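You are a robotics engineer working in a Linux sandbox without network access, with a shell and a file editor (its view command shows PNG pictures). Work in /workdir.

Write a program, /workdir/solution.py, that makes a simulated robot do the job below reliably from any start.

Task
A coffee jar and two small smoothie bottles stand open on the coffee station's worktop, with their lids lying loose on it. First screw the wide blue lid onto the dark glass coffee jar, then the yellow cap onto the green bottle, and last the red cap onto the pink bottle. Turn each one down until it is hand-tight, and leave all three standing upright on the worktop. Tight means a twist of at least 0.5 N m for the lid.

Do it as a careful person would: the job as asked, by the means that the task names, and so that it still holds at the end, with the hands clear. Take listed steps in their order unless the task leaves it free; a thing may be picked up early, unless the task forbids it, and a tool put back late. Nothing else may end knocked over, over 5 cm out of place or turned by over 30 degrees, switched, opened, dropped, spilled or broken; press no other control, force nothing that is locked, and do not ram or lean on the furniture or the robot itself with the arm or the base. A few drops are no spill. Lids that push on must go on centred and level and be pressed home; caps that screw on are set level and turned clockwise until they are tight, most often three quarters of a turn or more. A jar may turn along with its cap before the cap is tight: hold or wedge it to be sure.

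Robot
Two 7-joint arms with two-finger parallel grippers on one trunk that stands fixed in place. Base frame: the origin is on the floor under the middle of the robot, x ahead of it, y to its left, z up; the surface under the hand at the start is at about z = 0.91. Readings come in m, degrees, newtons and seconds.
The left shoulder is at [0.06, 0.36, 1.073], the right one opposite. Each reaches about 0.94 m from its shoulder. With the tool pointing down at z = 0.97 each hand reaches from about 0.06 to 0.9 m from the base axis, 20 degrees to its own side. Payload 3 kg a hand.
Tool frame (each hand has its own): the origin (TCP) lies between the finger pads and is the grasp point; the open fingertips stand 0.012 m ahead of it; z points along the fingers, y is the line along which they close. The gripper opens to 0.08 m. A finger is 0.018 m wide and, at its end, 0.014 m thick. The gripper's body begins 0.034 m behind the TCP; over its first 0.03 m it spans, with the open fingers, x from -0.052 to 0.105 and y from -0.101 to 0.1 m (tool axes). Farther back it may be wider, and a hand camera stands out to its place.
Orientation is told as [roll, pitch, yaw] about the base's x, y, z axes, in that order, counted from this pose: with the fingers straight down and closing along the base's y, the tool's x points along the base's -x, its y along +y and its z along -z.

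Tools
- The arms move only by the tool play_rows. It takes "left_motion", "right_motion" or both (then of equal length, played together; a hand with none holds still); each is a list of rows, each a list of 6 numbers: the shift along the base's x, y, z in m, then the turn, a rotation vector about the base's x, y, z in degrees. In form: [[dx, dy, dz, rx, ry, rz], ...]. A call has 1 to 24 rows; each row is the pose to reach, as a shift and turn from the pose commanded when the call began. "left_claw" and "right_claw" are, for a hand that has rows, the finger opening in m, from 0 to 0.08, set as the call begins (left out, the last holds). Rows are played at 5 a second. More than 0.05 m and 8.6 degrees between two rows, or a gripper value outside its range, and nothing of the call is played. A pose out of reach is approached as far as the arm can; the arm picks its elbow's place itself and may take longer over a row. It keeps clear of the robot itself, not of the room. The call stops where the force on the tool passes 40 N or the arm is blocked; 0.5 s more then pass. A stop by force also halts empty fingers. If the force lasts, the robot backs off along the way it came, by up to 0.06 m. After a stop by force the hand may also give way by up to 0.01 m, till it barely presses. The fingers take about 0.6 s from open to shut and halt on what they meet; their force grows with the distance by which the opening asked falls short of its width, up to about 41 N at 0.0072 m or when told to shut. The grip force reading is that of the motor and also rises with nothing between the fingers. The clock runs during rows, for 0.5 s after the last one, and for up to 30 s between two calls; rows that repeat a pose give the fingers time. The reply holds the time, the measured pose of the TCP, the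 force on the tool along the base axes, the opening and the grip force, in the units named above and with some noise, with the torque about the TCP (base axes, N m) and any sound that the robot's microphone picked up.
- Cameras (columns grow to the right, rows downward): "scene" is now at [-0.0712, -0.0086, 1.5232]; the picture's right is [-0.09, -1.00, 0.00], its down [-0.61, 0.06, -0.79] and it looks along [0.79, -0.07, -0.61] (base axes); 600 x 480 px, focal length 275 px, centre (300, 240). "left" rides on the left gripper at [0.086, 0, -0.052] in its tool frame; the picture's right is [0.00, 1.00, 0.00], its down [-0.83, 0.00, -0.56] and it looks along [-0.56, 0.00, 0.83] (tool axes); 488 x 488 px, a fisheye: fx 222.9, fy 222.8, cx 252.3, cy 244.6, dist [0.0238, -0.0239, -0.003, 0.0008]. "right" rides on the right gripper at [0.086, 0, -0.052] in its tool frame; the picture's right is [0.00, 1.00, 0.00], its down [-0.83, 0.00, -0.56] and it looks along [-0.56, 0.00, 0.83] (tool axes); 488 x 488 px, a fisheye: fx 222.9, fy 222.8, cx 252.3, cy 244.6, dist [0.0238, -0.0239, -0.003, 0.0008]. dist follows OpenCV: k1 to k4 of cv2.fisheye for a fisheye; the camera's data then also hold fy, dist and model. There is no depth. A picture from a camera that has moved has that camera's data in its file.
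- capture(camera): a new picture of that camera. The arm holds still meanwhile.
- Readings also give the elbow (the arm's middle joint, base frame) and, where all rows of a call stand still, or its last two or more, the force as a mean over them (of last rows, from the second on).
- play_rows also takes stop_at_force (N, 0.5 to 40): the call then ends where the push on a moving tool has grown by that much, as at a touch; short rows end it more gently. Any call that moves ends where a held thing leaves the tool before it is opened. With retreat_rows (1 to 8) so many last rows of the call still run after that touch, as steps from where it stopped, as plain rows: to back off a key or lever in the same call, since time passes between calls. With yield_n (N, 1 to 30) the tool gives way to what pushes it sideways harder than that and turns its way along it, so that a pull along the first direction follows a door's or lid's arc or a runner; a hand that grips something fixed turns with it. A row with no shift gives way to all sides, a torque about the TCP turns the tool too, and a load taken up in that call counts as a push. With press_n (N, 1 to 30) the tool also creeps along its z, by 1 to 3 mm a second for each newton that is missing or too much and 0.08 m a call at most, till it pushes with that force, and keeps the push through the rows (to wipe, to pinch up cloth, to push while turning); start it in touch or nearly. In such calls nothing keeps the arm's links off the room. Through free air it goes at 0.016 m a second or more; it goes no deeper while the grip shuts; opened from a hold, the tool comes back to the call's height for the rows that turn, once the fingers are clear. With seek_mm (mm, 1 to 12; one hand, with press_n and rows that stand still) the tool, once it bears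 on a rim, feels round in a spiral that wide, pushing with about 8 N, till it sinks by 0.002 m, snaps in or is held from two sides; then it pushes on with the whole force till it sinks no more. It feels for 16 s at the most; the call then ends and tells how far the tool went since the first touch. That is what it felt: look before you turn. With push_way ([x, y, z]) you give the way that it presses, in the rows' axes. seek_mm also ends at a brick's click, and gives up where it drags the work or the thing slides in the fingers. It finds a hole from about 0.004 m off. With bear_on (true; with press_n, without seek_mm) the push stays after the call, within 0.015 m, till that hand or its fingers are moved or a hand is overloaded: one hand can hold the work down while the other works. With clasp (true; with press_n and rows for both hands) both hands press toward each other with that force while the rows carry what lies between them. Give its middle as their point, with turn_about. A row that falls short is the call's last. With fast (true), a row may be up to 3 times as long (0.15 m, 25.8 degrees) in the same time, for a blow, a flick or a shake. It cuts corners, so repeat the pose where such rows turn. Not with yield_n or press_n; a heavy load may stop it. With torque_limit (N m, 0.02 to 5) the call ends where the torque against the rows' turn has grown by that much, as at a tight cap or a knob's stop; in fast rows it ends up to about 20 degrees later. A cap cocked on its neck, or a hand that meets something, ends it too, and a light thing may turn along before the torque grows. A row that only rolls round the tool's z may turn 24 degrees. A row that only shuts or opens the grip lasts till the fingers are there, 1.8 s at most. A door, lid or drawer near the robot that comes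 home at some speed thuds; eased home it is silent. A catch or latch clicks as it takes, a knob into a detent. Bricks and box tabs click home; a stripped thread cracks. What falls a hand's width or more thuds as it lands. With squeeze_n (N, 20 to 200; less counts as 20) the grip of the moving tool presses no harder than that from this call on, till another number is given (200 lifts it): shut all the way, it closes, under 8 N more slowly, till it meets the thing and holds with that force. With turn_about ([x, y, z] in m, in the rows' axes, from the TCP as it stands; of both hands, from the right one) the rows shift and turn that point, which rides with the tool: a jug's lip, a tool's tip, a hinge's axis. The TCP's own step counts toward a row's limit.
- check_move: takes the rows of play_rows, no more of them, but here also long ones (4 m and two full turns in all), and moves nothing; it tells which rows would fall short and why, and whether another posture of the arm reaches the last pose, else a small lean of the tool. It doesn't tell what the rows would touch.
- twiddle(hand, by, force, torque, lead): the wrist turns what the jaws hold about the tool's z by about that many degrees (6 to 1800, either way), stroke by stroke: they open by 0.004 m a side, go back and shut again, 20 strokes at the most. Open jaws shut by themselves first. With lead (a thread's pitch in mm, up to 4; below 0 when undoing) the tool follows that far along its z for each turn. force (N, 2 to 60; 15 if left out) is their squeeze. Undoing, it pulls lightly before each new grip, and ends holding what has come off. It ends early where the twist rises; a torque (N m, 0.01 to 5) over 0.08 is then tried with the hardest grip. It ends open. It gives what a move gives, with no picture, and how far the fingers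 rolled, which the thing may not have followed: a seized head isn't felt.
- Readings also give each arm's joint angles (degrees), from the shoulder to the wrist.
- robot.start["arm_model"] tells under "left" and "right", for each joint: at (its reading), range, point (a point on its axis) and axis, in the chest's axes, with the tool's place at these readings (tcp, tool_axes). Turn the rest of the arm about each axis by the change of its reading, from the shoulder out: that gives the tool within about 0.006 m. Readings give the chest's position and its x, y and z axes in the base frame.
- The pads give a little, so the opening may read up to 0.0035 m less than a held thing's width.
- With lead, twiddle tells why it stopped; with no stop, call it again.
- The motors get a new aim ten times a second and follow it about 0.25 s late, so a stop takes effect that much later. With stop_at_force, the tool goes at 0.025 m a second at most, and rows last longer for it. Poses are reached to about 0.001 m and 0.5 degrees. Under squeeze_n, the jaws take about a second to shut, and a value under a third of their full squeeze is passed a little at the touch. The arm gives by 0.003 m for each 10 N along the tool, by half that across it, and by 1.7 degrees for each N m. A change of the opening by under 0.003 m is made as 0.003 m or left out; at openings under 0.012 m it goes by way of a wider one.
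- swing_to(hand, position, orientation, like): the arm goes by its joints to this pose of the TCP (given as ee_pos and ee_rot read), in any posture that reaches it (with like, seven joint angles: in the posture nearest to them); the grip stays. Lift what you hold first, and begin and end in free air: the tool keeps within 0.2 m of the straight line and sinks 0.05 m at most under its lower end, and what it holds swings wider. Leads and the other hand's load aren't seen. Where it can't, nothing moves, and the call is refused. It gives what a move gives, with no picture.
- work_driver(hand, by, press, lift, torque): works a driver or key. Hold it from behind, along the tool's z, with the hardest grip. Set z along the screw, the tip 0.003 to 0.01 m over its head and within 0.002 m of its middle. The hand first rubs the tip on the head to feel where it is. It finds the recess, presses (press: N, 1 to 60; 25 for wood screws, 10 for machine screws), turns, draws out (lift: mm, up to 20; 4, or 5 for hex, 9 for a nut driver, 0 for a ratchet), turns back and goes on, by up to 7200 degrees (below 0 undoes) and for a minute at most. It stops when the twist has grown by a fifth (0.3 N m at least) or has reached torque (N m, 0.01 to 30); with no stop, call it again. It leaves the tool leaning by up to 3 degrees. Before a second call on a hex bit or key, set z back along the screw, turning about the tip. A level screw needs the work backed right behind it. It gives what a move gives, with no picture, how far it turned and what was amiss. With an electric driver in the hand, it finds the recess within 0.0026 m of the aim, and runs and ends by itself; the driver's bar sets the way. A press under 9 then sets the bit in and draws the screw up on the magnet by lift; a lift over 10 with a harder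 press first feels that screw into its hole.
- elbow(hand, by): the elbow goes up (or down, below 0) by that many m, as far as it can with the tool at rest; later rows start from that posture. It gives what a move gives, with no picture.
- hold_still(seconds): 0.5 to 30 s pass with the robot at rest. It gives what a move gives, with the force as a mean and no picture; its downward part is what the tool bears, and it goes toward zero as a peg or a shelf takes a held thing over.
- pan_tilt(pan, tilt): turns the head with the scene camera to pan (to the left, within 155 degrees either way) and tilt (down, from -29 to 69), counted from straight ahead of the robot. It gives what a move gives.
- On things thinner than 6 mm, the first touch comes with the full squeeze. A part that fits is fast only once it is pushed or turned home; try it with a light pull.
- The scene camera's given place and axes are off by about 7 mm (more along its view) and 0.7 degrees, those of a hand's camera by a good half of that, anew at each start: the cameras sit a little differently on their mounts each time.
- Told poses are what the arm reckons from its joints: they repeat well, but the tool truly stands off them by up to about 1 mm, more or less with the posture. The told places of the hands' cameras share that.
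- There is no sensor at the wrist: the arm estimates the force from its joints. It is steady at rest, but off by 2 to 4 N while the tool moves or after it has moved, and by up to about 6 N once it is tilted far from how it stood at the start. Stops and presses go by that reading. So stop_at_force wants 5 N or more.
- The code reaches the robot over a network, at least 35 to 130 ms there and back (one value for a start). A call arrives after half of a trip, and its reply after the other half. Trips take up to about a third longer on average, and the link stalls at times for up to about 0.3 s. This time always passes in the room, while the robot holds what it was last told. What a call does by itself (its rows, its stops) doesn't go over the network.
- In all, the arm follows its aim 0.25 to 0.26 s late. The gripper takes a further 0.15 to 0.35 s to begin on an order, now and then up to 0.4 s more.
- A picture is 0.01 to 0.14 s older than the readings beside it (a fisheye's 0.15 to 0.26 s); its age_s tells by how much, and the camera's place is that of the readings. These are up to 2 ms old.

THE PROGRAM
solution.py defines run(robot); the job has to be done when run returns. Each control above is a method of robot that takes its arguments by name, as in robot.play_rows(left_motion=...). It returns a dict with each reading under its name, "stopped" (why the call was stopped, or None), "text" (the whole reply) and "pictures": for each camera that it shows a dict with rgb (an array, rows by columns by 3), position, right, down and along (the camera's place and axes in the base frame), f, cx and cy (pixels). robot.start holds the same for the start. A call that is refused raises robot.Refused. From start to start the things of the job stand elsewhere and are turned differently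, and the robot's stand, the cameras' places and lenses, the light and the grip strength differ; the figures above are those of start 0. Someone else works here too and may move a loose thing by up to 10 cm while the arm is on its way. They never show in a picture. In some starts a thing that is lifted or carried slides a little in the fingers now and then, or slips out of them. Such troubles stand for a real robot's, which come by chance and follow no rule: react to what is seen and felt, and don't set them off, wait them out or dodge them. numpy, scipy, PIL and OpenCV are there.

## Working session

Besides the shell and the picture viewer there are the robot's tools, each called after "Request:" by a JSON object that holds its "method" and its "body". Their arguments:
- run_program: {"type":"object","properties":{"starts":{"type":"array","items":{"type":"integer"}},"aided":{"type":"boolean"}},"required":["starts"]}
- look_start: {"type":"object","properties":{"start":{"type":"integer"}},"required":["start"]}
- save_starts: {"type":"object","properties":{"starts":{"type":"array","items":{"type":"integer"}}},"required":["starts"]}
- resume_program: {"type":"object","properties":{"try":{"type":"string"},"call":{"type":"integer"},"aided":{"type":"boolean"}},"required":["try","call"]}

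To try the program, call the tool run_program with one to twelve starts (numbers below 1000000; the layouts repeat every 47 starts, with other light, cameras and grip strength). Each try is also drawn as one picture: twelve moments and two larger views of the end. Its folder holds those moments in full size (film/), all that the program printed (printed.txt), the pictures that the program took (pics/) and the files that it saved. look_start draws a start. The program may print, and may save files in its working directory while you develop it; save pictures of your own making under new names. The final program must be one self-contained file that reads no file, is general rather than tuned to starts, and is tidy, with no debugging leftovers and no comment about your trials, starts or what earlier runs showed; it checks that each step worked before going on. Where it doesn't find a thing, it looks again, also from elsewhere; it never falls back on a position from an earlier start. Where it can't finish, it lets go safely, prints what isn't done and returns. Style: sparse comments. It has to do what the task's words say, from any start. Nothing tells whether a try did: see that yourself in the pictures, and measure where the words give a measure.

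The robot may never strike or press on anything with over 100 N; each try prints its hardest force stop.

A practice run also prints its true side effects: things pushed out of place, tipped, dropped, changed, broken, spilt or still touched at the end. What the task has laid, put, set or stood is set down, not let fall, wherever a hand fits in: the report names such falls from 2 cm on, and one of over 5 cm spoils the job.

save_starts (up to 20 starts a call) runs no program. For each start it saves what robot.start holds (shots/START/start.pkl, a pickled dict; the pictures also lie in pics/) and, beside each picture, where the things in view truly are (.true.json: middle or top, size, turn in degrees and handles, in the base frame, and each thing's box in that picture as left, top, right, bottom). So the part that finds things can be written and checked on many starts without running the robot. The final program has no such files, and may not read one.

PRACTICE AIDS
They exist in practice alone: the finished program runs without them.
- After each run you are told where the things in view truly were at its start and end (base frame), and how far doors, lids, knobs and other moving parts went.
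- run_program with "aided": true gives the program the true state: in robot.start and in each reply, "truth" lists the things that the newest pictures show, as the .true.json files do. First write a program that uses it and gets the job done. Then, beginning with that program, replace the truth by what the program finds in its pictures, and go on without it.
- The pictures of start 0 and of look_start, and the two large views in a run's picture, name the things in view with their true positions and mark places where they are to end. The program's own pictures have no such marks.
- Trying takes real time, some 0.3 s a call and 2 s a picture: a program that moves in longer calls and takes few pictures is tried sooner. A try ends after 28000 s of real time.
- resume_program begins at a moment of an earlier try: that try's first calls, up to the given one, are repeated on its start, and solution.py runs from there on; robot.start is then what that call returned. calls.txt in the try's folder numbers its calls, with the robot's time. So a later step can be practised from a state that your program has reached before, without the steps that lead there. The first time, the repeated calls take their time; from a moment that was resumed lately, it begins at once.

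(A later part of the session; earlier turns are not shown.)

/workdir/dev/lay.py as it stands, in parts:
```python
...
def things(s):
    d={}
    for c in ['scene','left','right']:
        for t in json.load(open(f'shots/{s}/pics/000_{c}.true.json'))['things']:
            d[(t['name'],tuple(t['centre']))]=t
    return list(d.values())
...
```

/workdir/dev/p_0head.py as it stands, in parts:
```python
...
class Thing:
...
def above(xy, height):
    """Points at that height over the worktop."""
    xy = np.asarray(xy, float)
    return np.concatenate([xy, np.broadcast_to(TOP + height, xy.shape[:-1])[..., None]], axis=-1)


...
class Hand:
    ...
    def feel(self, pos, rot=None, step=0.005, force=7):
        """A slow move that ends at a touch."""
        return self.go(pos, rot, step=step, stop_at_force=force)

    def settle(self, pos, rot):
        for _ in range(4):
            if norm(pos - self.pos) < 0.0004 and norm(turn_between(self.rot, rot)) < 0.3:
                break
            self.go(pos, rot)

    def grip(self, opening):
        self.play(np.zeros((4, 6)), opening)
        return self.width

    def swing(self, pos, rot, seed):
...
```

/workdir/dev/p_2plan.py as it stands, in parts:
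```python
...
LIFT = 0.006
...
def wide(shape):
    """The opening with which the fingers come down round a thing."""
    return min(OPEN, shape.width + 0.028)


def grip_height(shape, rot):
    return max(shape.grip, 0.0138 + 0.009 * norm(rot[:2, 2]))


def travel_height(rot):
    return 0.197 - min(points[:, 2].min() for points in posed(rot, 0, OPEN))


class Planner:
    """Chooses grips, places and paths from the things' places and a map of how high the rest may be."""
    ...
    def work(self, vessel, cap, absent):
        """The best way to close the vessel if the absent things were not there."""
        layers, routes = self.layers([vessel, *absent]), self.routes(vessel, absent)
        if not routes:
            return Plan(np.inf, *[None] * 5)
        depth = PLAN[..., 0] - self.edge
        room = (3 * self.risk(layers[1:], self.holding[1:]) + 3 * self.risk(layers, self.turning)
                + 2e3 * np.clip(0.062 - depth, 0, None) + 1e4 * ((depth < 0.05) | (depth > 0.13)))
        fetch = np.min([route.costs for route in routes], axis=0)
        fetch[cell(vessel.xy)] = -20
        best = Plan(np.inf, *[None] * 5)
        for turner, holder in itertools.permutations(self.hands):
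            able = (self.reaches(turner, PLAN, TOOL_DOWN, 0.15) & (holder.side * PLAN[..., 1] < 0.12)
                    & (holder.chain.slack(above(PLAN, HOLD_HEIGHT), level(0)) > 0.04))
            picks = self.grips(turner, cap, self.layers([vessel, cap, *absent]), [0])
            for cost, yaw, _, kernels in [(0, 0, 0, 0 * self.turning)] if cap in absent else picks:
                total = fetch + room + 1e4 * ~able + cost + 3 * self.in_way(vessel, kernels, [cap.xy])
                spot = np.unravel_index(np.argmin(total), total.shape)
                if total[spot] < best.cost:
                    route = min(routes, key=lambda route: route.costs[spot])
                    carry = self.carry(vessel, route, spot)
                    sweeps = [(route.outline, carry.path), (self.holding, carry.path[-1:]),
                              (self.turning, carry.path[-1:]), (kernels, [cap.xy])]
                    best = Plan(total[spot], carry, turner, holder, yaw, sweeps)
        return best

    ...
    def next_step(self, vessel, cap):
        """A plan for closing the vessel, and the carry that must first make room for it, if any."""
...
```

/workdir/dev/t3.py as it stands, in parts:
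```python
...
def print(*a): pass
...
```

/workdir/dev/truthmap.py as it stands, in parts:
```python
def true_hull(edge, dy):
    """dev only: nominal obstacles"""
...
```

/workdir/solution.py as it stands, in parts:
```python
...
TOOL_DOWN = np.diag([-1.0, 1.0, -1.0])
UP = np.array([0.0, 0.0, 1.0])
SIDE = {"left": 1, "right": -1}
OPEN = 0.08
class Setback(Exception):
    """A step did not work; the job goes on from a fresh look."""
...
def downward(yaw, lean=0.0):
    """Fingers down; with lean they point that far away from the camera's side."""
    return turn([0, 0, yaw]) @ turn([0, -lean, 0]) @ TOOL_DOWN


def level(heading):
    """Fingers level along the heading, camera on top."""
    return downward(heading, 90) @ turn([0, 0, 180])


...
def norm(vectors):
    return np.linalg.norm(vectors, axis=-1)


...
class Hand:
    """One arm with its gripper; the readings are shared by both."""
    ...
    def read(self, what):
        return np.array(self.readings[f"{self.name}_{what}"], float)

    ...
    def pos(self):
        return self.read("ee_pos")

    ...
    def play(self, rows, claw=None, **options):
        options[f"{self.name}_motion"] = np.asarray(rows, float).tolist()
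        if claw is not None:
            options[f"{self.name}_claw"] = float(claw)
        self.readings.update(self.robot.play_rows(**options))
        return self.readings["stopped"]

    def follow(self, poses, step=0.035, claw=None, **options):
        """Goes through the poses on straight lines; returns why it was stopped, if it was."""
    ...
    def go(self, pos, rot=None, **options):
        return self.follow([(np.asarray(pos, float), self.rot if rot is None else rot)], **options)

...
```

```bash
cd /workdir/dev; sed -i 's/(depth > 0.13))/(depth > 0.115))/' p_2plan.py; cat > p_4job.py <<'E'


HOPS = 0.0014 * np.array([(0, 0), (1, 0), (-1, 0), (2, 0), (-2, 0), (0.5, 0.9), (0.5, -0.9), (-0.5, 0.9), (-0.5, -0.9),
                          (3, 0), (-3, 0), (1.5, 0.9), (1.5, -0.9), (-1.5, 0.9), (-1.5, -0.9)])
HOLDING_POSTURE = (25, 10, 22, 130, -125, 65, -30)
TWIST = {JAR: 0.8, BOTTLE: 0.7}
STROKE = 45


def yaw_and_lean(rot):
    return np.degrees([np.arctan2(-rot[0, 1], rot[1, 1]), np.arccos(min(1, -rot[2, 2]))])


class Job:
    def __init__(self, robot):
        readings = dict(robot.start)
        self.hands = [Hand(robot, readings, name) for name in SIDE]
        self.pairs = [(Thing("coffee jar", JAR), Thing("blue lid", LID)),
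                      (Thing("green bottle", BOTTLE), Thing("yellow cap", CAP)),
                      (Thing("pink bottle", BOTTLE), Thing("red cap", CAP))]
        self.things = [thing for pair in self.pairs for thing in pair]
        self.eyes = Eyes(robot, self.hands, self.things)

    def travel(self, hand, xy, rot, claw=None, height=None):
        """Takes the hand over everything to above xy, along the front of the worktop."""
        height = travel_height(rot) if height is None else height
        start, front = hand.pos, self.eyes.edge + 0.13
        leave = above(start[:2], max(travel_height(hand.rot), start[2] - TOP))
        lane = [above([min(point[0], front), point[1]], max(height, leave[2] - TOP)) for point in (start, xy)]
        turns = np.linspace(yaw_and_lean(hand.rot), yaw_and_lean(rot), 5)
        poses = [(leave, hand.rot), *zip(np.linspace(*lane, 5), [downward(*angles) for angles in turns]), (above(xy, height), rot)]
        stopped = hand.follow(poses, claw=claw)
        if stopped:
            raise Setback(f"the {hand.name} hand was stopped on its way: {stopped}")

    def park(self, hand):
        place = np.array([0.45, 0.45 * hand.side])
        if norm(hand.pos[:2] - place) > 0.02:
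            self.travel(hand, place, TOOL_DOWN, height=0.34)

    def take(self, hand, thing, rot):
        """Grips the thing from above, where it is seen to be."""
        self.park(next(other for other in self.hands if other is not hand))
        self.travel(hand, thing.xy, rot, wide(thing.shape))
        height = grip_height(thing.shape, rot)
        self.eyes.confirm(hand, thing)
        if thing.height < 0.1:
            if hand.feel(above(thing.xy, 0.06), rot, force=9):
                raise Setback(f"something is in the way over the {thing.name}")
            self.eyes.confirm(hand, thing)
        hand.feel(above(thing.xy, height + 0.02), rot)
        hand.feel(above(thing.xy, height), rot, step=0.003)
        if hand.pos[2] > TOP + height + 0.004:
            raise Setback(f"the fingers did not get down round the {thing.name}")
        hand.settle(above(thing.xy, height), rot)
        self.grasp(hand, thing, thing.shape.width)

    @staticmethod
    def grasp(hand, thing, width):
        if abs(hand.grip(0) - width) > 0.004:
            print("   width", hand.width) #D
            raise Setback(f"the {thing.name} is not well between the fingers")

    def carry(self, carry):
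        """Moves a thing just clear of the worktop, so that a slip does no harm."""
        thing, hand, rot, path = carry
        if norm(path[-1] - thing.xy) < 0.004:
            return
        self.take(hand, thing, rot)
        self.T("took", hand, thing) #D
        height = hand.pos[2] - TOP
        corners = cv2.approxPolyDP(np.float32(1000 * path), 3, False)[:, 0] / 1000
        corners[0] = hand.pos[:2]
        stopped = hand.follow([(above(xy, height + LIFT), rot) for xy in corners], step=0.006, stop_at_force=10)
        self.T("carried " + str(stopped), hand, thing) #D
        thing.xy = hand.pos[:2]
        hand.feel(above(thing.xy, height - 0.0005), rot, step=0.002)
        held = hand.width > thing.shape.width - 0.004
        hand.grip(wide(thing.shape))
        self.T("set", hand, thing) #D
        if stopped or not held:
            raise Setback(f"the {thing.name} did not get to its place")

    def centre(self, hand, vessel):
        """Two crossed grips bring the neck onto the tool's axis, which tells just where it is."""
        normals, offsets = [], []
        for yaw in (-90 * hand.side, 0):
            rot, place = downward(yaw), above(vessel.xy, vessel.shape.grip)
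            if normals:
                hand.go(place, rot)
                hand.settle(place, rot)
                self.grasp(hand, vessel, vessel.shape.width)
            else:
                self.take(hand, vessel, rot)
            hand.follow([(place + 0.003 * UP, rot), (place, rot)], step=0.0015)
            normals.append(hand.rot[:2, 1])
            offsets.append(hand.rot[:, 1] @ (hand.pos - TOP * UP))
            self.T("centre", hand, vessel) #D
            hand.grip(wide(vessel.shape))
        vessel.xy = np.linalg.solve(normals, offsets)
        self.T("centred", hand, vessel) #D

    def set_on(self, hand, vessel, cap, yaw):
        """Picks the cap up and tries places over the rim till it sinks onto the thread."""
        self.take(hand, cap, downward(yaw))
        self.T("took", hand, cap) #D
        rim, sink = vessel.height + hand.pos[2] - TOP, FITS[vessel.shape].sink
        self.travel(hand, vessel.xy, TOOL_DOWN)
        self.T("over", hand, cap) #D
        if hand.width < cap.shape.width - 0.004:
            raise Setback(f"the {cap.name} slipped out of the fingers")
        hand.feel(above(vessel.xy, rim + 0.003), TOOL_DOWN, step=0.003, force=6)
        for hop in HOPS:
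            hand.go(hand.pos + UP * 0.0005)
            place = above(vessel.xy + hop, max(rim + 0.003, hand.pos[2] - TOP + 0.002))
            hand.settle(place, TOOL_DOWN)
            hand.feel(above(place[:2], rim - sink - 0.002), TOOL_DOWN, step=0.0015, force=6)
            self.T("hop %s %.1f" % (hop * 1000, 1000 * (hand.pos[2] - TOP - rim)), hand, cap) #D
            if hand.pos[2] < TOP + rim - 0.6 * sink:
                hand.grip(wide(cap.shape))
                self.things.remove(cap)
                return
            hand.go(hand.pos + UP * 0.003)
        raise Setback(f"the {cap.name} did not go onto the {vessel.name}")

    def hold(self, hand, vessel):
        """Grips the vessel from the front."""
        fit, rot = FITS[vessel.shape], level(0)
        before = np.array([self.eyes.edge - 0.06, vessel.xy[1]])
        place = above(vessel.xy - [fit.back, 0], HOLD_HEIGHT)
        stopped = (hand.swing(above(before, 0.3), rot, HOLDING_POSTURE)
                   or hand.follow([(above(before, 0.09), rot), (above(before, HOLD_HEIGHT + 0.002), rot)], claw=OPEN)
                   or hand.feel(place - [0.06, 0, -0.002], rot, force=9))
        hand.settle(place - [0.06, 0, 0], rot)
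        stopped = stopped or hand.feel(place, rot, step=0.004, force=8)
        if stopped:
            raise Setback(f"the {hand.name} hand did not get round the {vessel.name}: {stopped}")
        hand.settle(place, rot)
        self.grasp(hand, vessel, fit.waist)
        self.T("holds", hand, vessel) #D

    def let_go(self, hand):
        """Takes the holding hand back to its resting place."""
        hand.grip(OPEN)
        before = np.array([self.eyes.edge - 0.06, hand.pos[1]])
        hand.follow([(np.r_[before, hand.pos[2] + 0.002], level(0)), (above(before, 0.3), level(0))], step=0.02)
        hand.swing(above([0.45, 0.45 * hand.side], 0.34), TOOL_DOWN, (30, -10, 10, 110, 0, 80, 0))

    def tighten(self, turner, holder, vessel, cap):
        """Turns the cap stroke by stroke till the holding hand feels it tight."""
        place = above(vessel.xy, vessel.height + cap.shape.grip - FITS[vessel.shape].sink - 0.001)
        self.travel(turner, vessel.xy, downward(STROKE), wide(cap.shape))
        if turner.feel(place, downward(STROKE), step=0.004):
            raise Setback(f"the fingers did not get down round the {cap.name}")
        turned = 0
        for _ in range(9):
            turner.go(place, downward(STROKE))
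            turner.settle(place, downward(STROKE))
            rest = holder.read("ft_torque")[2]
            self.grasp(turner, cap, cap.shape.width)
            twist = 0
            while yaw_and_lean(turner.rot)[0] > 2 - STROKE and twist < 0.25:
                left = min(48, yaw_and_lean(turner.rot)[0] + STROKE)
                turner.play([[0, 0, 0, 0, 0, -angle] for angle in np.linspace(0, left, int(left / 2) + 2)[1:][:24]],
                            press_n=4, torque_limit=0.35)
                twist = rest - holder.read("ft_torque")[2]
                self.T("turn %.0f tw %.2f %s" % (turned + STROKE - yaw_and_lean(turner.rot)[0], twist, (turner.readings["stopped"] or "")[20:50]), turner, cap) #D
            if twist >= 0.25:
                for _ in range(12):
                    if twist > TWIST[vessel.shape]:
                        break
                    turner.play([[0, 0, 0, 0, 0, -1.0]] * 2)
                    twist = rest - holder.read("ft_torque")[2]
                    print("   fine %.1f %.2f" % (yaw_and_lean(turner.rot)[0], twist)) #D
            turned += STROKE - yaw_and_lean(turner.rot)[0]
            place = turner.pos
            turner.grip(wide(cap.shape))
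            if twist > 0.55:
                self.T("tight %.0f %.2f" % (turned, twist), turner, cap) #D
                return
        raise Setback(f"the {cap.name} does not get tight")

    def close(self, vessel, cap):
        for _ in range(6):
            plan, first = Planner(self.hands, self.things, self.eyes.hull, self.eyes.edge).next_step(vessel, cap)
            self.carry(first or plan.carry)
            if first is None:
                break
        self.centre(plan.turner, vessel)
        self.set_on(plan.turner, vessel, cap, plan.yaw)
        self.park(plan.turner)
        self.hold(plan.holder, vessel)
        self.tighten(plan.turner, plan.holder, vessel, cap)
        vessel.shape = FITS[vessel.shape].shut
        self.park(plan.turner)
        self.let_go(plan.holder)
        self.T("done", plan.holder, vessel) #D


def run(robot):
    job = Job(robot)
    for hand in job.hands:
        job.park(hand)
    job.eyes.survey()
    try:
        for vessel, cap in job.pairs:
            job.close(vessel, cap)
    except Setback as setback:
        print("SETBACK", setback)
E
cat > d_trutheyes.py <<'E'


class Eyes:
    def __init__(self, robot, hands, things):
        self.robot, self.things, self.edge = robot, things, 0.5
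        self.rng = np.random.default_rng(0)
    def truth(self, cam):
        return [t for t in self.robot.capture(camera=cam)['truth'] if t['name'] in ('lid', 'coffee jar', 'smoothie bottle')]
    def survey(self):
        T = self.truth('scene')
        lid = [t for t in T if t['name'] == 'lid' and t['size'][0] > .05][0]['centre']
        self.edge = edge = lid[0] - 0.075; dy = lid[1] + 0.22
        b = sorted([t['centre'] for t in T if t['name'] == 'smoothie bottle'], key=lambda c: c[1])
        for t, c in zip(self.things, ([t for t in T if t['name'] == 'coffee jar'][0]['centre'], lid, b[0], (edge + .065, dy - .09), b[1], (edge + .065, dy + .1))): t.xy = np.array(c[:2])
        self.hull = true_hull(edge, dy)
    def confirm(self, hand, thing):
        T = [t for t in self.truth(hand.name) if (t['size'][2] > .1) == (thing.height > .1)]
        c = min((np.array(t['centre'][:2]) for t in T), key=lambda c: norm(c - thing.xy))
        if norm(c - thing.xy) > 0.012: raise Setback(f'{thing.name} MOVED {thing.xy} {c}')
        thing.xy = c + self.rng.normal(0, 0.001, 2)
E
cat > d_log.py <<'E'


def _T(self, tag, hand, thing):
    o = ''
    if 'truth' in hand.readings:
        T = [t for t in hand.readings['truth'] if t['name'] in ('lid', 'coffee jar', 'smoothie bottle')]
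        if TRUTH(tag): T = [t for t in hand.robot.capture(camera=hand.name)['truth'] if t['name'] in ('lid', 'coffee jar', 'smoothie bottle')]
        else: T = []
        o = ' '.join('%s%s y%d t%d' % (t['name'][0], np.round(1000 * (t['centre'] - hand.pos), 1), t['yaw'], t['tilt']) for t in T if norm(t['centre'][:2] - hand.pos[:2]) < 0.03)
    print('%4.0f %s %s %s p%s r%s F%s w%.1f d%s %s' % (hand.readings['t'], hand.name[0], thing.name[:3], tag, np.round(hand.pos * 1000, 1), hand.read('ee_rot'), hand.read('force'), hand.width * 1000, np.round(1000 * (thing.xy - hand.pos[:2]), 1), o))
Job.T = _T
TRUTH = lambda tag: tag.split()[0] in ('carried', 'centred', 'over', 'hop', 'holds', 'tight', 'took')
np.set_printoptions(suppress=True, linewidth=200, formatter={'float': lambda v: '%g' % round(v, 4)})
E
cat > build.py <<'E'
import sys,re
mode=sys.argv[1]
parts={'aided':['p_0head','p_1view','p_2plan','truthmap','d_trutheyes','p_4job','d_log'],
       'dev':['p_0head','p_1view','p_2plan','p_3eyes','p_4job','d_log'],
       'final':['p_0head','p_1view','p_2plan','p_3eyes','p_4job']}[mode]+sys.argv[2:]
s=''.join(open(f'/workdir/dev/{p}.py').read() for p in parts)
if mode=='final': s=''.join(l for l in s.splitlines(True) if not l.rstrip().endswith('#D'))
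compile(s,'solution.py','exec'); open('/workdir/solution.py','w').write(s); print(len(s.splitlines()),'lines')
E
python build.py aided
```

```text
824 lines
```

Request:
{"method": "run_program", "body": {"starts": [3], "aided": true}}

```text
start 3: the program ran to its end; ended at 422 s after 300 calls; force stops 1, the hardest at 48 N; side effects: coffee jar tipped; coffee jar was pushed out of place; coffee jar is still touched; coffee jar/cap is still touched; picture: runs/011_start3/film.png
truly, at the start (base frame, m): coffee jar middle [0.735, -0.15, 0.991], turned 80.0 degrees; smoothie bottle middle [0.662, -0.002, 0.984], turned -34.0 degrees; smoothie bottle middle [0.721, 0.133, 0.984], turned 80.0 degrees; pod coffee brewer lid middle [0.866, 0.245, 1.156], turned to -0.0 degrees (shut 0.0, open 100.0); lid middle [0.59, -0.22, 0.923], turned 90.0 degrees; slice of bread middle [0.626, 0.31, 0.923]; lid middle [0.58, 0.1, 0.917], turned 90.0 degrees; side plate middle [0.625, 0.31, 0.92], turned 90.0 degrees; kettle lid middle [0.937, -0.115, 1.125], turned to -0.0 degrees (shut 0.0, open 82.0); coffee pod middle [0.64, 0.43, 0.928], turned -90.0 degrees; kettle switch middle [0.839, -0.167, 0.948], turned to 0.0 degrees (shut 0.0, open 14.0); sugar bowl lid middle [0.785, 0.025, 0.986], turned 90.0 degrees; lid middle [0.58, -0.09, 0.917], turned 90.0 degrees; pod coffee brewer brew button middle [0.966, 0.205, 1.147], slid to -0.0 (shut 0.0, open 0.003); pod coffee brewer power button middle [0.966, 0.285, 1.147], slid to -0.0 (shut 0.0, open 0.003); coffee pod middle [0.62, 0.49, 0.928], turned -90.0 degrees
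truly, at the end (base frame, m): coffee jar middle [0.482, 0.001, 1.26], turned 133.0 degrees; smoothie bottle middle [0.703, 0.029, 0.984], turned -34.0 degrees; smoothie bottle middle [0.721, 0.133, 0.984], turned 80.0 degrees; lid middle [0.448, 0.013, 1.197], turned 38.0 degrees; lid middle [0.58, -0.09, 0.917], turned 90.0 degrees; lid middle [0.58, 0.1, 0.917], turned 90.0 degrees; sugar bowl lid middle [0.785, 0.025, 0.986], turned 90.0 degrees; sugar bowl middle [0.785, 0.025, 0.942], turned 90.0 degrees
truly, parts that move: pod coffee brewer lid turns from 0 (shut) to 100 (open) degrees: -0 at the start, -0 to -0 on the way, -0 at the end; kettle lid turns from 0 (shut) to 82 (open) degrees: -0 at the start, -0 to -0 on the way, -0 at the end; kettle switch turns from 0 (shut) to 14 (open) degrees: 0 at the start, 0 to 0 on the way, 0 at the end; pod coffee brewer brew button slides from 0 (shut) to 3 (open) mm: -0 at the start, -0 to -0 on the way, -0 at the end; pod coffee brewer power button slides from 0 (shut) to 3 (open) mm: -0 at the start, -0 to -0 on the way, -0 at the end; top coffee station drawer slides from 0 (shut) to 475 (open) mm: 0 at the start, 0 to 0 on the way, 0 at the end
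067.5] r[-0.2 0.2 -34.9] F[-2.5 -1.1 1.3] w64.1 d[50.7 -209.7] 
 381 r blu turn 360 tw -0.12 ft hand): the arm was blocked  p[538.4 -11.2 1067.8] r[-0.5 0.3 -35.3] F[-0.8 -1.7 1.2] w64.1 d[50.9 -210.1] 
 382 r blu turn 361 tw -0.19 ft hand): the arm was blocked  p[538.1 -11.6 1068.3] r[-0.6 0.4 -36] F[-2.4 -2.9 4.2] w64.1 d[51.2 -209.7] 
 383 r blu turn 361 tw 0.02 ft hand): the arm was blocked  p[537.4 -11.6 1068.5] r[-0.3 0.1 -35.9] F[0.4 1.2 0.9] w64.1 d[51.9 -209.7] 
 383 r blu turn 361 tw 0.12 ft hand): the arm was blocked  p[537.1 -11.5 1067.7] r[-0.3 0 -36] F[-0.9 -0.7 1.1] w64.1 d[52.2 -209.8] 
 384 r blu turn 361 tw -0.03 ft hand): the arm was blocked  p[537.1 -11.6 1067.7] r[-0.4 0 -36.3] F[-2.1 -0.3 1.6] w64.1 d[52.2 -209.7] 
 385 r blu turn 362 tw 0.02 ft hand): the arm was blocked  p[537.8 -11.8 1068.2] r[-0.3 0.1 -36.7] F[0.3 1.4 1.8] w64.1 d[51.5 -209.5] 
 386 r blu turn 362 tw -0.16 ft hand): the arm was blocked  p[536.8 -12.4 1067.9] r[-0.3 0 -37.3] F[0.5 0.4 0.2] w64.1 d[52.5 -208.9] 
 387 r blu turn 363 tw -0.02 ft hand): the arm was blocked; p[536.3 -12.6 1067.5] r[-0.2 0.1 -38] F[0.3 -0.5 1] w64.1 d[53 -208.7] 
 388 r blu turn 363 tw -0.03 ft hand): the arm was blocked; p[535.9 -12.3 1067.3] r[-0.2 0.1 -38.3] F[-1.4 -3.4 1.1] w64.1 d[53.4 -209] 
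 389 r blu turn 363 tw -0.08 ft hand): the arm was blocked; p[535.8 -12.4 1067.1] r[-0.1 0.1 -38.5] F[1.4 0.4 -0.5] w64.1 d[53.5 -208.9] 
 390 r blu turn 364 tw 0.00 ft hand): the arm was blocked; p[535.7 -12.2 1067] r[0 0 -39] F[-1.1 -0.6 0.8] w64.1 d[53.6 -209.1] 
 391 r blu turn 364 tw 0.06 ft hand): the arm was blocked; p[535.4 -12.2 1067] r[0.1 -0.1 -39.5] F[-0.4 0.7 0.7] w64.1 d[53.9 -209.1] 
 392 r blu turn 365 tw 0.08 ft hand): the arm was blocked  p[535 -13 1066.8] r[0.2 -0.2 -39.9] F[0.5 0.2 0.9] w64.1 d[54.3 -208.3] 
 393 r blu turn 365 tw 0.30 ft hand): the arm was blocked  p[534.7 -12.7 1066.8] r[0.1 -0.2 -40.5] F[-0.1 -1.2 0.7] w64.1 d[54.6 -208.6] 
   fine -40.8 0.50
   fine -40.9 0.15
   fine -41.4 0.12
   fine -42.0 0.63
   fine -42.5 0.91
 399 r blu tight 367 0.91 p[535.6 -13.3 1067.2] r[0 -0.1 -42.8] F[-0.4 0.2 -0.7] w80.0 d[53.7 -208] c[-1.6 1.3 -75.2] y-15 t0 l[-1.6 1.3 -3.2] y87 t0
 411 l cof done p[482.3 1.2 964.7] r[93.6 83.5 -96.5] F[-8.6 -3.1 2.2] w80.0 d[92.9 -8.7] 
   plan green bottle 179 ('coffee jar', array([0.752, -0.084]))
SETBACK the left hand was stopped on its way: stopped in row 10 (left hand): the arm was blocked; the commanded pose is now the measured one
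```

```bash
cd /workdir; head -48 runs/011_start3/printed.txt | cut -c1-200; grep -c . runs/011_start3/printed.txt
```

```text
   plan coffee jar 184 ('green bottle', array([0.704, 0.028]))
  20 l gre took p[662.2 -2.2 1056.1] r[0 0 0] F[-0.3 0.5 0.3] w34.8 d[-0.1 0.1] s[-0.2 -0.8 -72.1] y-34 t0
  24 l gre carried None p[703.8 27.9 1061.4] r[0.1 0.1 0] F[-2.2 -0.1 -3.1] w34.8 d[-41.7 -30] s[0.2 0.1 -72.4] y-34 t0
  27 l gre set p[704.1 27.9 1056.2] r[0.1 0 0] F[-1.3 0.3 0.3] w61.8 d[-0.3 0] 
   plan coffee jar 19 None
  47 r cof took p[736.7 -149.9 1062.6] r[-0.2 -0.1 -0.1] F[-0.9 -0.8 -1] w58.7 d[-1.1 0] c[-1.7 -0.1 -70.6] y80 t0
  58 r cof carried None p[576.2 -7.9 1068.4] r[0.1 0.1 0] F[-0.5 -1 -6.2] w58.6 d[159.4 -142] c[-1.2 -0.1 -70.4] y80 t0
  61 r cof set p[575.6 -7.8 1062.5] r[0.1 0.1 0] F[-1.6 -0.3 -0.8] w79.6 d[0.6 -0.1] 
  74 r cof centre p[575.7 -7.5 1062.3] r[0.2 -0.2 90.5] F[-0.5 1.4 -0.3] w58.7 d[-2.2 -0.1] 
  85 r cof centre p[573.5 -7.5 1062.9] r[0 -0.1 0.1] F[-1.1 -0.9 0.2] w58.7 d[-0 -0.1] 
  86 r cof centred p[573.7 -7.7 1061.6] r[0 -0.1 0.1] F[0 -0.9 -1.3] w79.8 d[1.5 0.2] c[2.3 0.7 -70.6] y81 t0
 105 r blu took p[588.9 -221 927.4] r[0.1 0.4 -0.4] F[-0.3 0.7 0.8] w65.8 d[0.4 -0.3] l[1.1 0 -4.4] y90 t0
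 109 r blu over p[575.3 -7 1118.9] r[-0.3 0 0.5] F[-0.4 -0.7 -1.3] w65.8 d[14 -214.3] c[0.7 0 -127.9] y81 t0 l[0.7 0 -3.9] y91 t1
 118 r blu hop [0 0] 0.2 p[575.5 -7.4 1090.6] r[-0.1 -0.1 0.1] F[-0.1 -0.9 -1] w65.8 d[13.8 -213.9] c[0.5 0.4 -99.6] y81 t0 l[1.5 0.4 -4.6] y91 t1
 124 r blu hop [1.4 0] 0.2 p[576.7 -7.1 1090.6] r[-0.1 -0.1 0.1] F[0.8 -0.8 -0.4] w65.8 d[12.6 -214.2] c[-0.7 0.1 -99.6] y81 t0 l[1.3 0.1 -4.6] y91 t0
 133 r blu hop [-1.4 0] -17.8 p[573.5 -7.6 1072.6] r[-0.1 -0.2 0.1] F[0.9 0.5 -2.5] w65.7 d[15.8 -213.7] c[1.5 0.6 -81.6] y81 t0 l[0.5 0.6 -4.6] y93 t1
 159 l cof holds p[567.1 -7.7 973.1] r[160.8 90 -19.1] F[-3.7 -4.9 -0.8] w72.4 d[8.1 0.2] c[7.9 -0.3 17.9] y80 t0 l[7.9 -0.3 92.9] y92 t0
 178 r blu turn 46 tw 0.05  p[576.3 -8.1 1070.1] r[0.3 0.3 -0.8] F[1.2 -3.4 3.7] w64.8 d[13 -213.2] 
 184 r blu turn 90 tw 0.32  p[576.3 -8.7 1069.7] r[0.3 0.5 -45.3] F[-0.2 -1.9 3.8] w64.7 d[13 -212.6] 
   fine -45.8 0.34
   fine -47.1 0.32
   fine -48.2 0.27
   fine -49.2 0.24
   fine -50.2 0.28
   fine -50.7 0.25
   fine -52.1 0.33
   fine -53.0 0.35
   fine -53.9 0.30
   fine -54.8 0.31
   fine -55.9 0.30
   fine -56.9 0.28
 211 r blu turn 148 tw 0.04  p[575 -8.3 1069.2] r[0.3 0 -0.9] F[-3.9 1.6 5.2] w64.3 d[14.3 -213] 
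 217 r blu turn 192 tw 0.01  p[575 -7.7 1068.5] r[0.4 0 -44.9] F[0.4 2.6 2.4] w64.3 d[14.3 -213.6] 
 232 r blu turn 238 tw 0.05  p[575.5 -7.9 1067.5] r[0.3 -0.1 -1] F[0.4 -1.9 3] w65.7 d[13.8 -213.4] 
 234 r blu turn 251 tw -0.03 ght hand): the torque grew by  p[575.5 -7.9 1067.4] r[0.4 -0.2 -14.2] F[0.3 -0.9 -1.6] w65.7 d[13.8 -213.4] 
 237 r blu turn 264 tw -0.05 ght hand): the torque grew by  p[575.3 -7.8 1067.2] r[0.4 -0.2 -26.9] F[-1.7 1.8 -0.1] w65.7 d[14 -213.5] 
 238 r blu turn 265 tw -0.13 ght hand): the torque grew by  p[575.3 -7.7 1067.3] r[0.4 -0.2 -28] F[0 1.5 0.4] w65.7 d[14 -213.6] 
 239 r blu turn 267 tw -0.23 ght hand): the torque grew by  p[575.2 -7.6 1067.2] r[0.4 -0.2 -30.1] F[0.1 1.6 0.3] w65.7 d[14.1 -213.7] 
 240 r blu turn 268 tw -0.12 ght hand): the torque grew by  p[575.1 -7.8 1067.2] r[0.4 -0.2 -31.4] F[0.8 1 -0.1] w65.7 d[14.2 -213.5] 
 241 r blu turn 270 tw -0.33 ght hand): the torque grew by  p[575.1 -7.7 1067.2] r[0.4 -0.2 -32.8] F[0.8 0.3 -0.5] w65.7 d[14.2 -213.6] 
 242 r blu turn 271 tw -0.30 ght hand): the torque grew by  p[575.1 -7.7 1067.2] r[0.4 -0.3 -34] F[1.8 0.8 -1.8] w65.7 d[14.2 -213.6] 
 243 r blu turn 272 tw 0.00 ght hand): the torque grew by  p[575 -7.9 1067.2] r[0.4 -0.3 -35.2] F[1.8 -0.2 0] w65.7 d[14.3 -213.4] 
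 244 r blu turn 273 tw -0.11 ght hand): the torque grew by  p[574.6 -7.9 1067.4] r[0.4 -0.3 -36.4] F[2.2 0.6 -0.4] w65.7 d[14.7 -213.4] 
 245 r blu turn 275 tw -0.22 ght hand): the torque grew by  p[574.6 -7.8 1067.4] r[0.4 -0.3 -37.7] F[1.2 1.5 -0.8] w65.7 d[14.7 -213.5] 
 246 r blu turn 276 tw -0.18 ght hand): the torque grew by  p[574.6 -7.9 1067.4] r[0.4 -0.3 -38.8] F[1.4 0.3 -0.6] w65.7 d[14.7 -213.4] 
 248 r blu turn 277 tw -0.14 ght hand): the torque grew by  p[574.6 -7.8 1067.4] r[0.4 -0.3 -40.2] F[-0.6 1.7 -0.5] w65.7 d[14.7 -213.5] 
 249 r blu turn 278 tw -0.08 ght hand): the torque grew by  p[574.6 -8 1067.4] r[0.4 -0.3 -41.1] F[-1.3 -0.1 -1.6] w65.7 d[14.7 -213.3] 
 250 r blu turn 279 tw -0.12 ght hand): the torque grew by  p[574.5 -8 1067.3] r[0.4 -0.3 -42.2] F[-0.5 -0.6 -1.7] w65.7 d[14.8 -213.3] 
188
```

View /workdir/runs/011_start3/film.png

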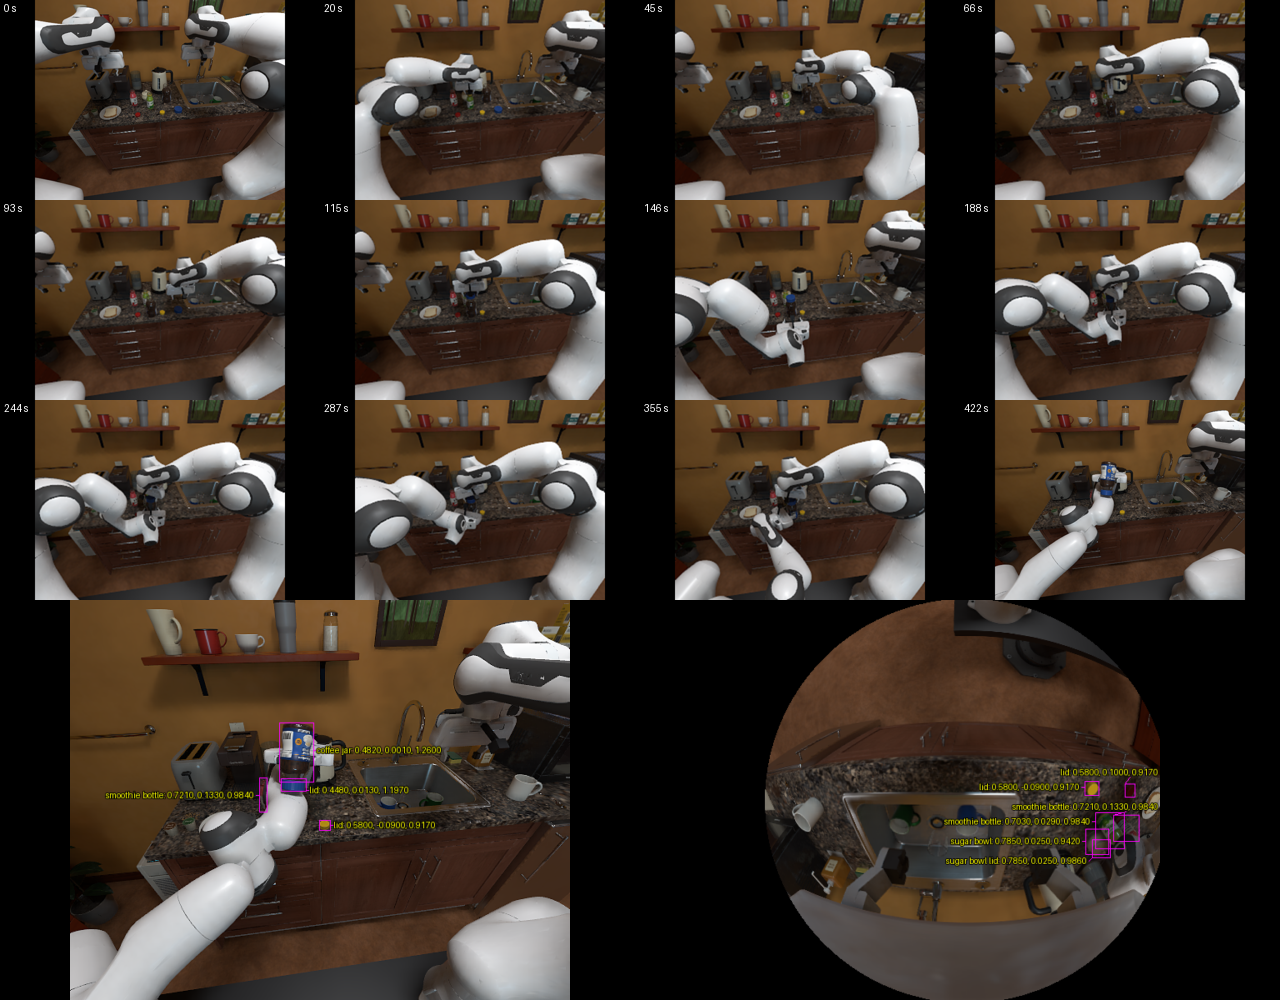

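```bash
cd /workdir; grep -n "" runs/011_start3/calls.txt | awk 'NR>=128 && NR<=150' | cut -c1-150; cat > dev/x1.py <<'E'

def run(robot):
    rd = dict(robot.start); L, R = [Hand(robot, rd, n) for n in SIDE]
    np.set_printoptions(suppress=True, linewidth=200, formatter={'float': lambda v: '%g' % round(v, 4)})
    def show(tag, truth=False):
        o = ''
        if truth: o = [(t['name'][0], t['yaw']) for t in robot.capture(camera='left')['truth'] if t['name'] in ('lid', 'coffee jar') and norm(t['centre'][:2] - R.pos[:2]) < 0.03]
        print(tag, 'Ryaw %.1f' % R.read('ee_rot')[2], 'Lyaw %.1f' % np.degrees(np.arctan2(L.rot[1, 2], L.rot[0, 2])), 'TR %.2f TL %.2f' % (R.read('ft_torque')[2], L.read('ft_torque')[2]), 'FR', R.read('force'), 'FL', L.read('force'), o)
    show('start', True)
    for k in range(8):
        R.play([[0, 0, 0, 0, 0, -2.0]] * 2); show(k)
    for k in range(20):
        R.play([[0, 0, 0, 0, 0, -1.0]] * 2); show(k, k % 4 == 3)
        if R.read('ft_torque')[2] > 1.5: break
    R.grip(0.08); show('open', True)
E
cat dev/p_0head.py dev/x1.py > solution.py
```

```text
128:128 204.2 s play_rows
129:129 206.0 s play_rows
130:130 211.3 s play_rows
131:131 217.3 s play_rows
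132:132 219.5 s play_rows
133:133 222.5 s play_rows
134:134 223.2 s play_rows
135:135 224.0 s play_rows
136:136 225.8 s play_rows
137:137 231.6 s play_rows
138:138 233.8 s play_rows
139:139 236.9 s play_rows
140:140 237.9 s play_rows
141:141 239.0 s play_rows
142:142 240.1 s play_rows
143:143 241.1 s play_rows
144:144 242.2 s play_rows
145:145 243.3 s play_rows
146:146 244.3 s play_rows
147:147 245.4 s play_rows
148:148 246.4 s play_rows
149:149 247.5 s play_rows
150:150 248.6 s play_rows
```

Request:
{"method": "resume_program", "body": {"try": "runs/011_start3", "call": 137, "aided": true}}

```text
start 3: the program ran to its end; ended at 261 s after 36 calls; force stops 0; side effects: coffee jar is still touched; picture: runs/012_start3/film.png
truly, at the start (base frame, m): coffee jar middle [0.735, -0.15, 0.991], turned 80.0 degrees; smoothie bottle middle [0.662, -0.002, 0.984], turned -34.0 degrees; smoothie bottle middle [0.721, 0.133, 0.984], turned 80.0 degrees; pod coffee brewer lid middle [0.866, 0.245, 1.156], turned to -0.0 degrees (shut 0.0, open 100.0); lid middle [0.59, -0.22, 0.923], turned 90.0 degrees; slice of bread middle [0.626, 0.31, 0.923]; lid middle [0.58, 0.1, 0.917], turned 90.0 degrees; side plate middle [0.625, 0.31, 0.92], turned 90.0 degrees; kettle lid middle [0.937, -0.115, 1.125], turned to -0.0 degrees (shut 0.0, open 82.0); coffee pod middle [0.64, 0.43, 0.928], turned -90.0 degrees; kettle switch middle [0.839, -0.167, 0.948], turned to 0.0 degrees (shut 0.0, open 14.0); sugar bowl lid middle [0.785, 0.025, 0.986], turned 90.0 degrees; lid middle [0.58, -0.09, 0.917], turned 90.0 degrees; pod coffee brewer brew button middle [0.966, 0.205, 1.147], slid to -0.0 (shut 0.0, open 0.003); pod coffee brewer power button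 middle [0.966, 0.285, 1.147], slid to -0.0 (shut 0.0, open 0.003); coffee pod middle [0.62, 0.49, 0.928], turned -90.0 degrees
truly, at the end (base frame, m): coffee jar middle [0.574, -0.008, 0.991], turned 79.0 degrees; smoothie bottle middle [0.704, 0.028, 0.984], turned -34.0 degrees; smoothie bottle middle [0.721, 0.133, 0.984], turned 80.0 degrees; lid middle [0.574, -0.008, 1.064], turned -177.0 degrees; lid middle [0.58, -0.09, 0.917], turned 90.0 degrees; lid middle [0.58, 0.1, 0.917], turned 90.0 degrees; sugar bowl lid middle [0.785, 0.025, 0.986], turned 90.0 degrees; sugar bowl middle [0.785, 0.025, 0.942], turned 90.0 degrees; kettle switch middle [0.839, -0.167, 0.948], turned to 0.0 degrees (shut 0.0, open 14.0); slice of bread middle [0.626, 0.31, 0.923]; side plate middle [0.625, 0.31, 0.92], turned 90.0 degrees; top coffee station drawer middle [0.763, 0.229, 0.787], slid to 0.0 (shut 0.0, open 0.475); kettle base middle [0.936, -0.112, 0.921], turned -90.0 degrees; kettle middle [0.936, -0.143, 1.024], turned -90.0 degrees; pod coffee brewer lid middle [0.866, 0.245, 1.156], turned to -0.0 degrees (shut 0.0, open 100.0); brewer water tank middle [0.989, 0.118, 1.007], turned 90.0 degrees
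truly, parts that move: pod coffee brewer lid turns from 0 (shut) to 100 (open) degrees: -0 at the start, -0 to -0 on the way, -0 at the end; kettle lid turns from 0 (shut) to 82 (open) degrees: -0 at the start, -0 to -0 on the way, -0 at the end; kettle switch turns from 0 (shut) to 14 (open) degrees: 0 at the start, 0 to 0 on the way, 0 at the end; pod coffee brewer brew button slides from 0 (shut) to 3 (open) mm: -0 at the start, -0 to -0 on the way, -0 at the end; pod coffee brewer power button slides from 0 (shut) to 3 (open) mm: -0 at the start, -0 to -0 on the way, -0 at the end; top coffee station drawer slides from 0 (shut) to 475 (open) mm: 0 at the start, 0 to 0 on the way, 0 at the end
1.0 Lyaw 0.1 TR -0.09 TL 0.19 FR [0.4 -1.9 3] FL [-2.7 -3 0.6] [('c', 80.0), ('l', -143.0)]
0 Ryaw -3.1 Lyaw 0.0 TR -0.05 TL 0.16 FR [-0.6 -3.6 3.2] FL [-2.7 -2.6 0.8] 
1 Ryaw -5.2 Lyaw 0.0 TR 0.12 TL 0.16 FR [-1.3 -3.3 2.3] FL [-2.4 -2.7 0.4] 
2 Ryaw -7.0 Lyaw 0.0 TR 0.11 TL 0.17 FR [-0.7 -1.7 3.5] FL [-2.4 -3 0.3] 
3 Ryaw -9.2 Lyaw 0.1 TR 0.23 TL 0.15 FR [-1.4 -2.7 3.8] FL [-2.4 -2.6 0.5] 
4 Ryaw -11.0 Lyaw -0.0 TR 0.08 TL 0.17 FR [-1.1 -0.1 3.7] FL [-2.3 -3 0.6] 
5 Ryaw -12.7 Lyaw -0.1 TR 0.20 TL 0.08 FR [-2.4 -0.2 3.4] FL [-2.7 -2.7 0.2] 
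6 Ryaw -14.7 Lyaw -0.1 TR 0.14 TL 0.06 FR [-1.1 0.7 3.2] FL [-2.7 -2.7 0.3] 
7 Ryaw -16.5 Lyaw -0.1 TR 0.20 TL 0.10 FR [-0.2 1 3] FL [-2.7 -2.7 0.6] 
0 Ryaw -17.4 Lyaw -0.2 TR 0.23 TL 0.10 FR [0.5 0.2 3] FL [-2.6 -2.7 0.3] 
1 Ryaw -18.3 Lyaw -0.3 TR 0.26 TL -0.04 FR [0.4 -0.1 2.1] FL [-2.8 -2.2 0.6] 
2 Ryaw -19.2 Lyaw -0.3 TR 0.28 TL 0.00 FR [1.6 -0.4 2.3] FL [-3 -2.2 0.2] 
3 Ryaw -20.3 Lyaw -0.2 TR 0.26 TL 0.02 FR [1.8 -0.3 2.5] FL [-2.9 -2.3 0.5] [('c', 79.0), ('l', -163.0)]
4 Ryaw -21.3 Lyaw -0.4 TR 0.43 TL -0.07 FR [1.6 -0.5 2.3] FL [-2.9 -2 0.5] 
5 Ryaw -22.2 Lyaw -0.4 TR 0.38 TL -0.08 FR [2.2 -0.5 2.5] FL [-3.1 -2 0.6] 
6 Ryaw -23.5 Lyaw -0.5 TR 0.39 TL -0.13 FR [1.1 -1.5 2.6] FL [-2.8 -1.6 0.5] 
7 Ryaw -24.2 Lyaw -0.5 TR 0.55 TL -0.11 FR [1.9 -0.7 2.3] FL [-3 -1.7 0.6] [('c', 79.0), ('l', -167.0)]
8 Ryaw -25.4 Lyaw -0.6 TR 0.48 TL -0.20 FR [0.7 -2 2.2] FL [-3.1 -1.6 1] 
9 Ryaw -26.1 Lyaw -0.5 TR 0.30 TL -0.21 FR [1.8 -1.2 1.9] FL [-2.9 -1.6 0.7] 
10 Ryaw -27.4 Lyaw -0.6 TR 0.52 TL -0.20 FR [0.9 -0.9 1.4] FL [-2.8 -1.6 0.9] 
11 Ryaw -28.0 Lyaw -0.6 TR 0.49 TL -0.27 FR [-0.2 -1.6 1.6] FL [-2.7 -1.4 0.6] [('c', 79.0), ('l', -171.0)]
12 Ryaw -29.0 Lyaw -0.7 TR 0.40 TL -0.23 FR [0.1 -1.6 1.8] FL [-2.2 -1.5 0.9] 
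13 Ryaw -30.0 Lyaw -0.8 TR 0.51 TL -0.26 FR [-0.4 -1.8 2.7] FL [-2.4 -1.4 0.8] 
14 Ryaw -31.3 Lyaw -0.8 TR 0.55 TL -0.28 FR [-0.1 -0.8 2.4] FL [-2.3 -1.3 0.8] 
15 Ryaw -32.1 Lyaw -0.8 TR 0.29 TL -0.29 FR [-0.8 -1.4 2.4] FL [-2.5 -1.1 0.9] [('c', 78.0), ('l', -175.0)]
16 Ryaw -33.1 Lyaw -0.8 TR 0.48 TL -0.32 FR [0.3 -1.1 2.9] FL [-2.5 -1.2 1.3] 
17 Ryaw -34.0 Lyaw -0.8 TR 0.43 TL -0.36 FR [-0.6 -1.6 2.5] FL [-2.6 -0.8 0.9] 
18 Ryaw -34.9 Lyaw -0.8 TR 0.58 TL -0.32 FR [-0.8 -1.3 2] FL [-2.4 -1.1 0.8] 
19 Ryaw -35.9 Lyaw -0.8 TR 0.51 TL -0.32 FR [0.2 -1.2 2.4] FL [-2.4 -1 0.9] [('c', 78.0), ('l', -178.0)]
open Ryaw -35.9 Lyaw -0.0 TR -0.05 TL 0.14 FR [0.4 1.1 -1.1] FL [-2.4 -2.5 1] [('c', 79.0), ('l', -177.0)]
```

```bash
cd /workdir; python - <<'E'
s=open('dev/x1.py').read()
s=s[:s.index("    show('start'")]+'''    R.go(R.pos, downward(-30)); show('a', True)
    for k in range(22):
        R.play([[0, 0, 0, 0, 0, -2.0]] * 2); show(k, k % 5 == 4)
        if 'sound' in rd['text'] or 'crack' in rd['text']: print([l for l in rd['text'].split('\\n') if 'sound' in l or 'crack' in l])
    R.grip(0.08); show('open', True)
    print([k for k in rd])
'''
open('dev/x1.py','w').write(s)
E
cat dev/p_0head.py dev/x1.py > solution.py
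```

```text
(no output)
```

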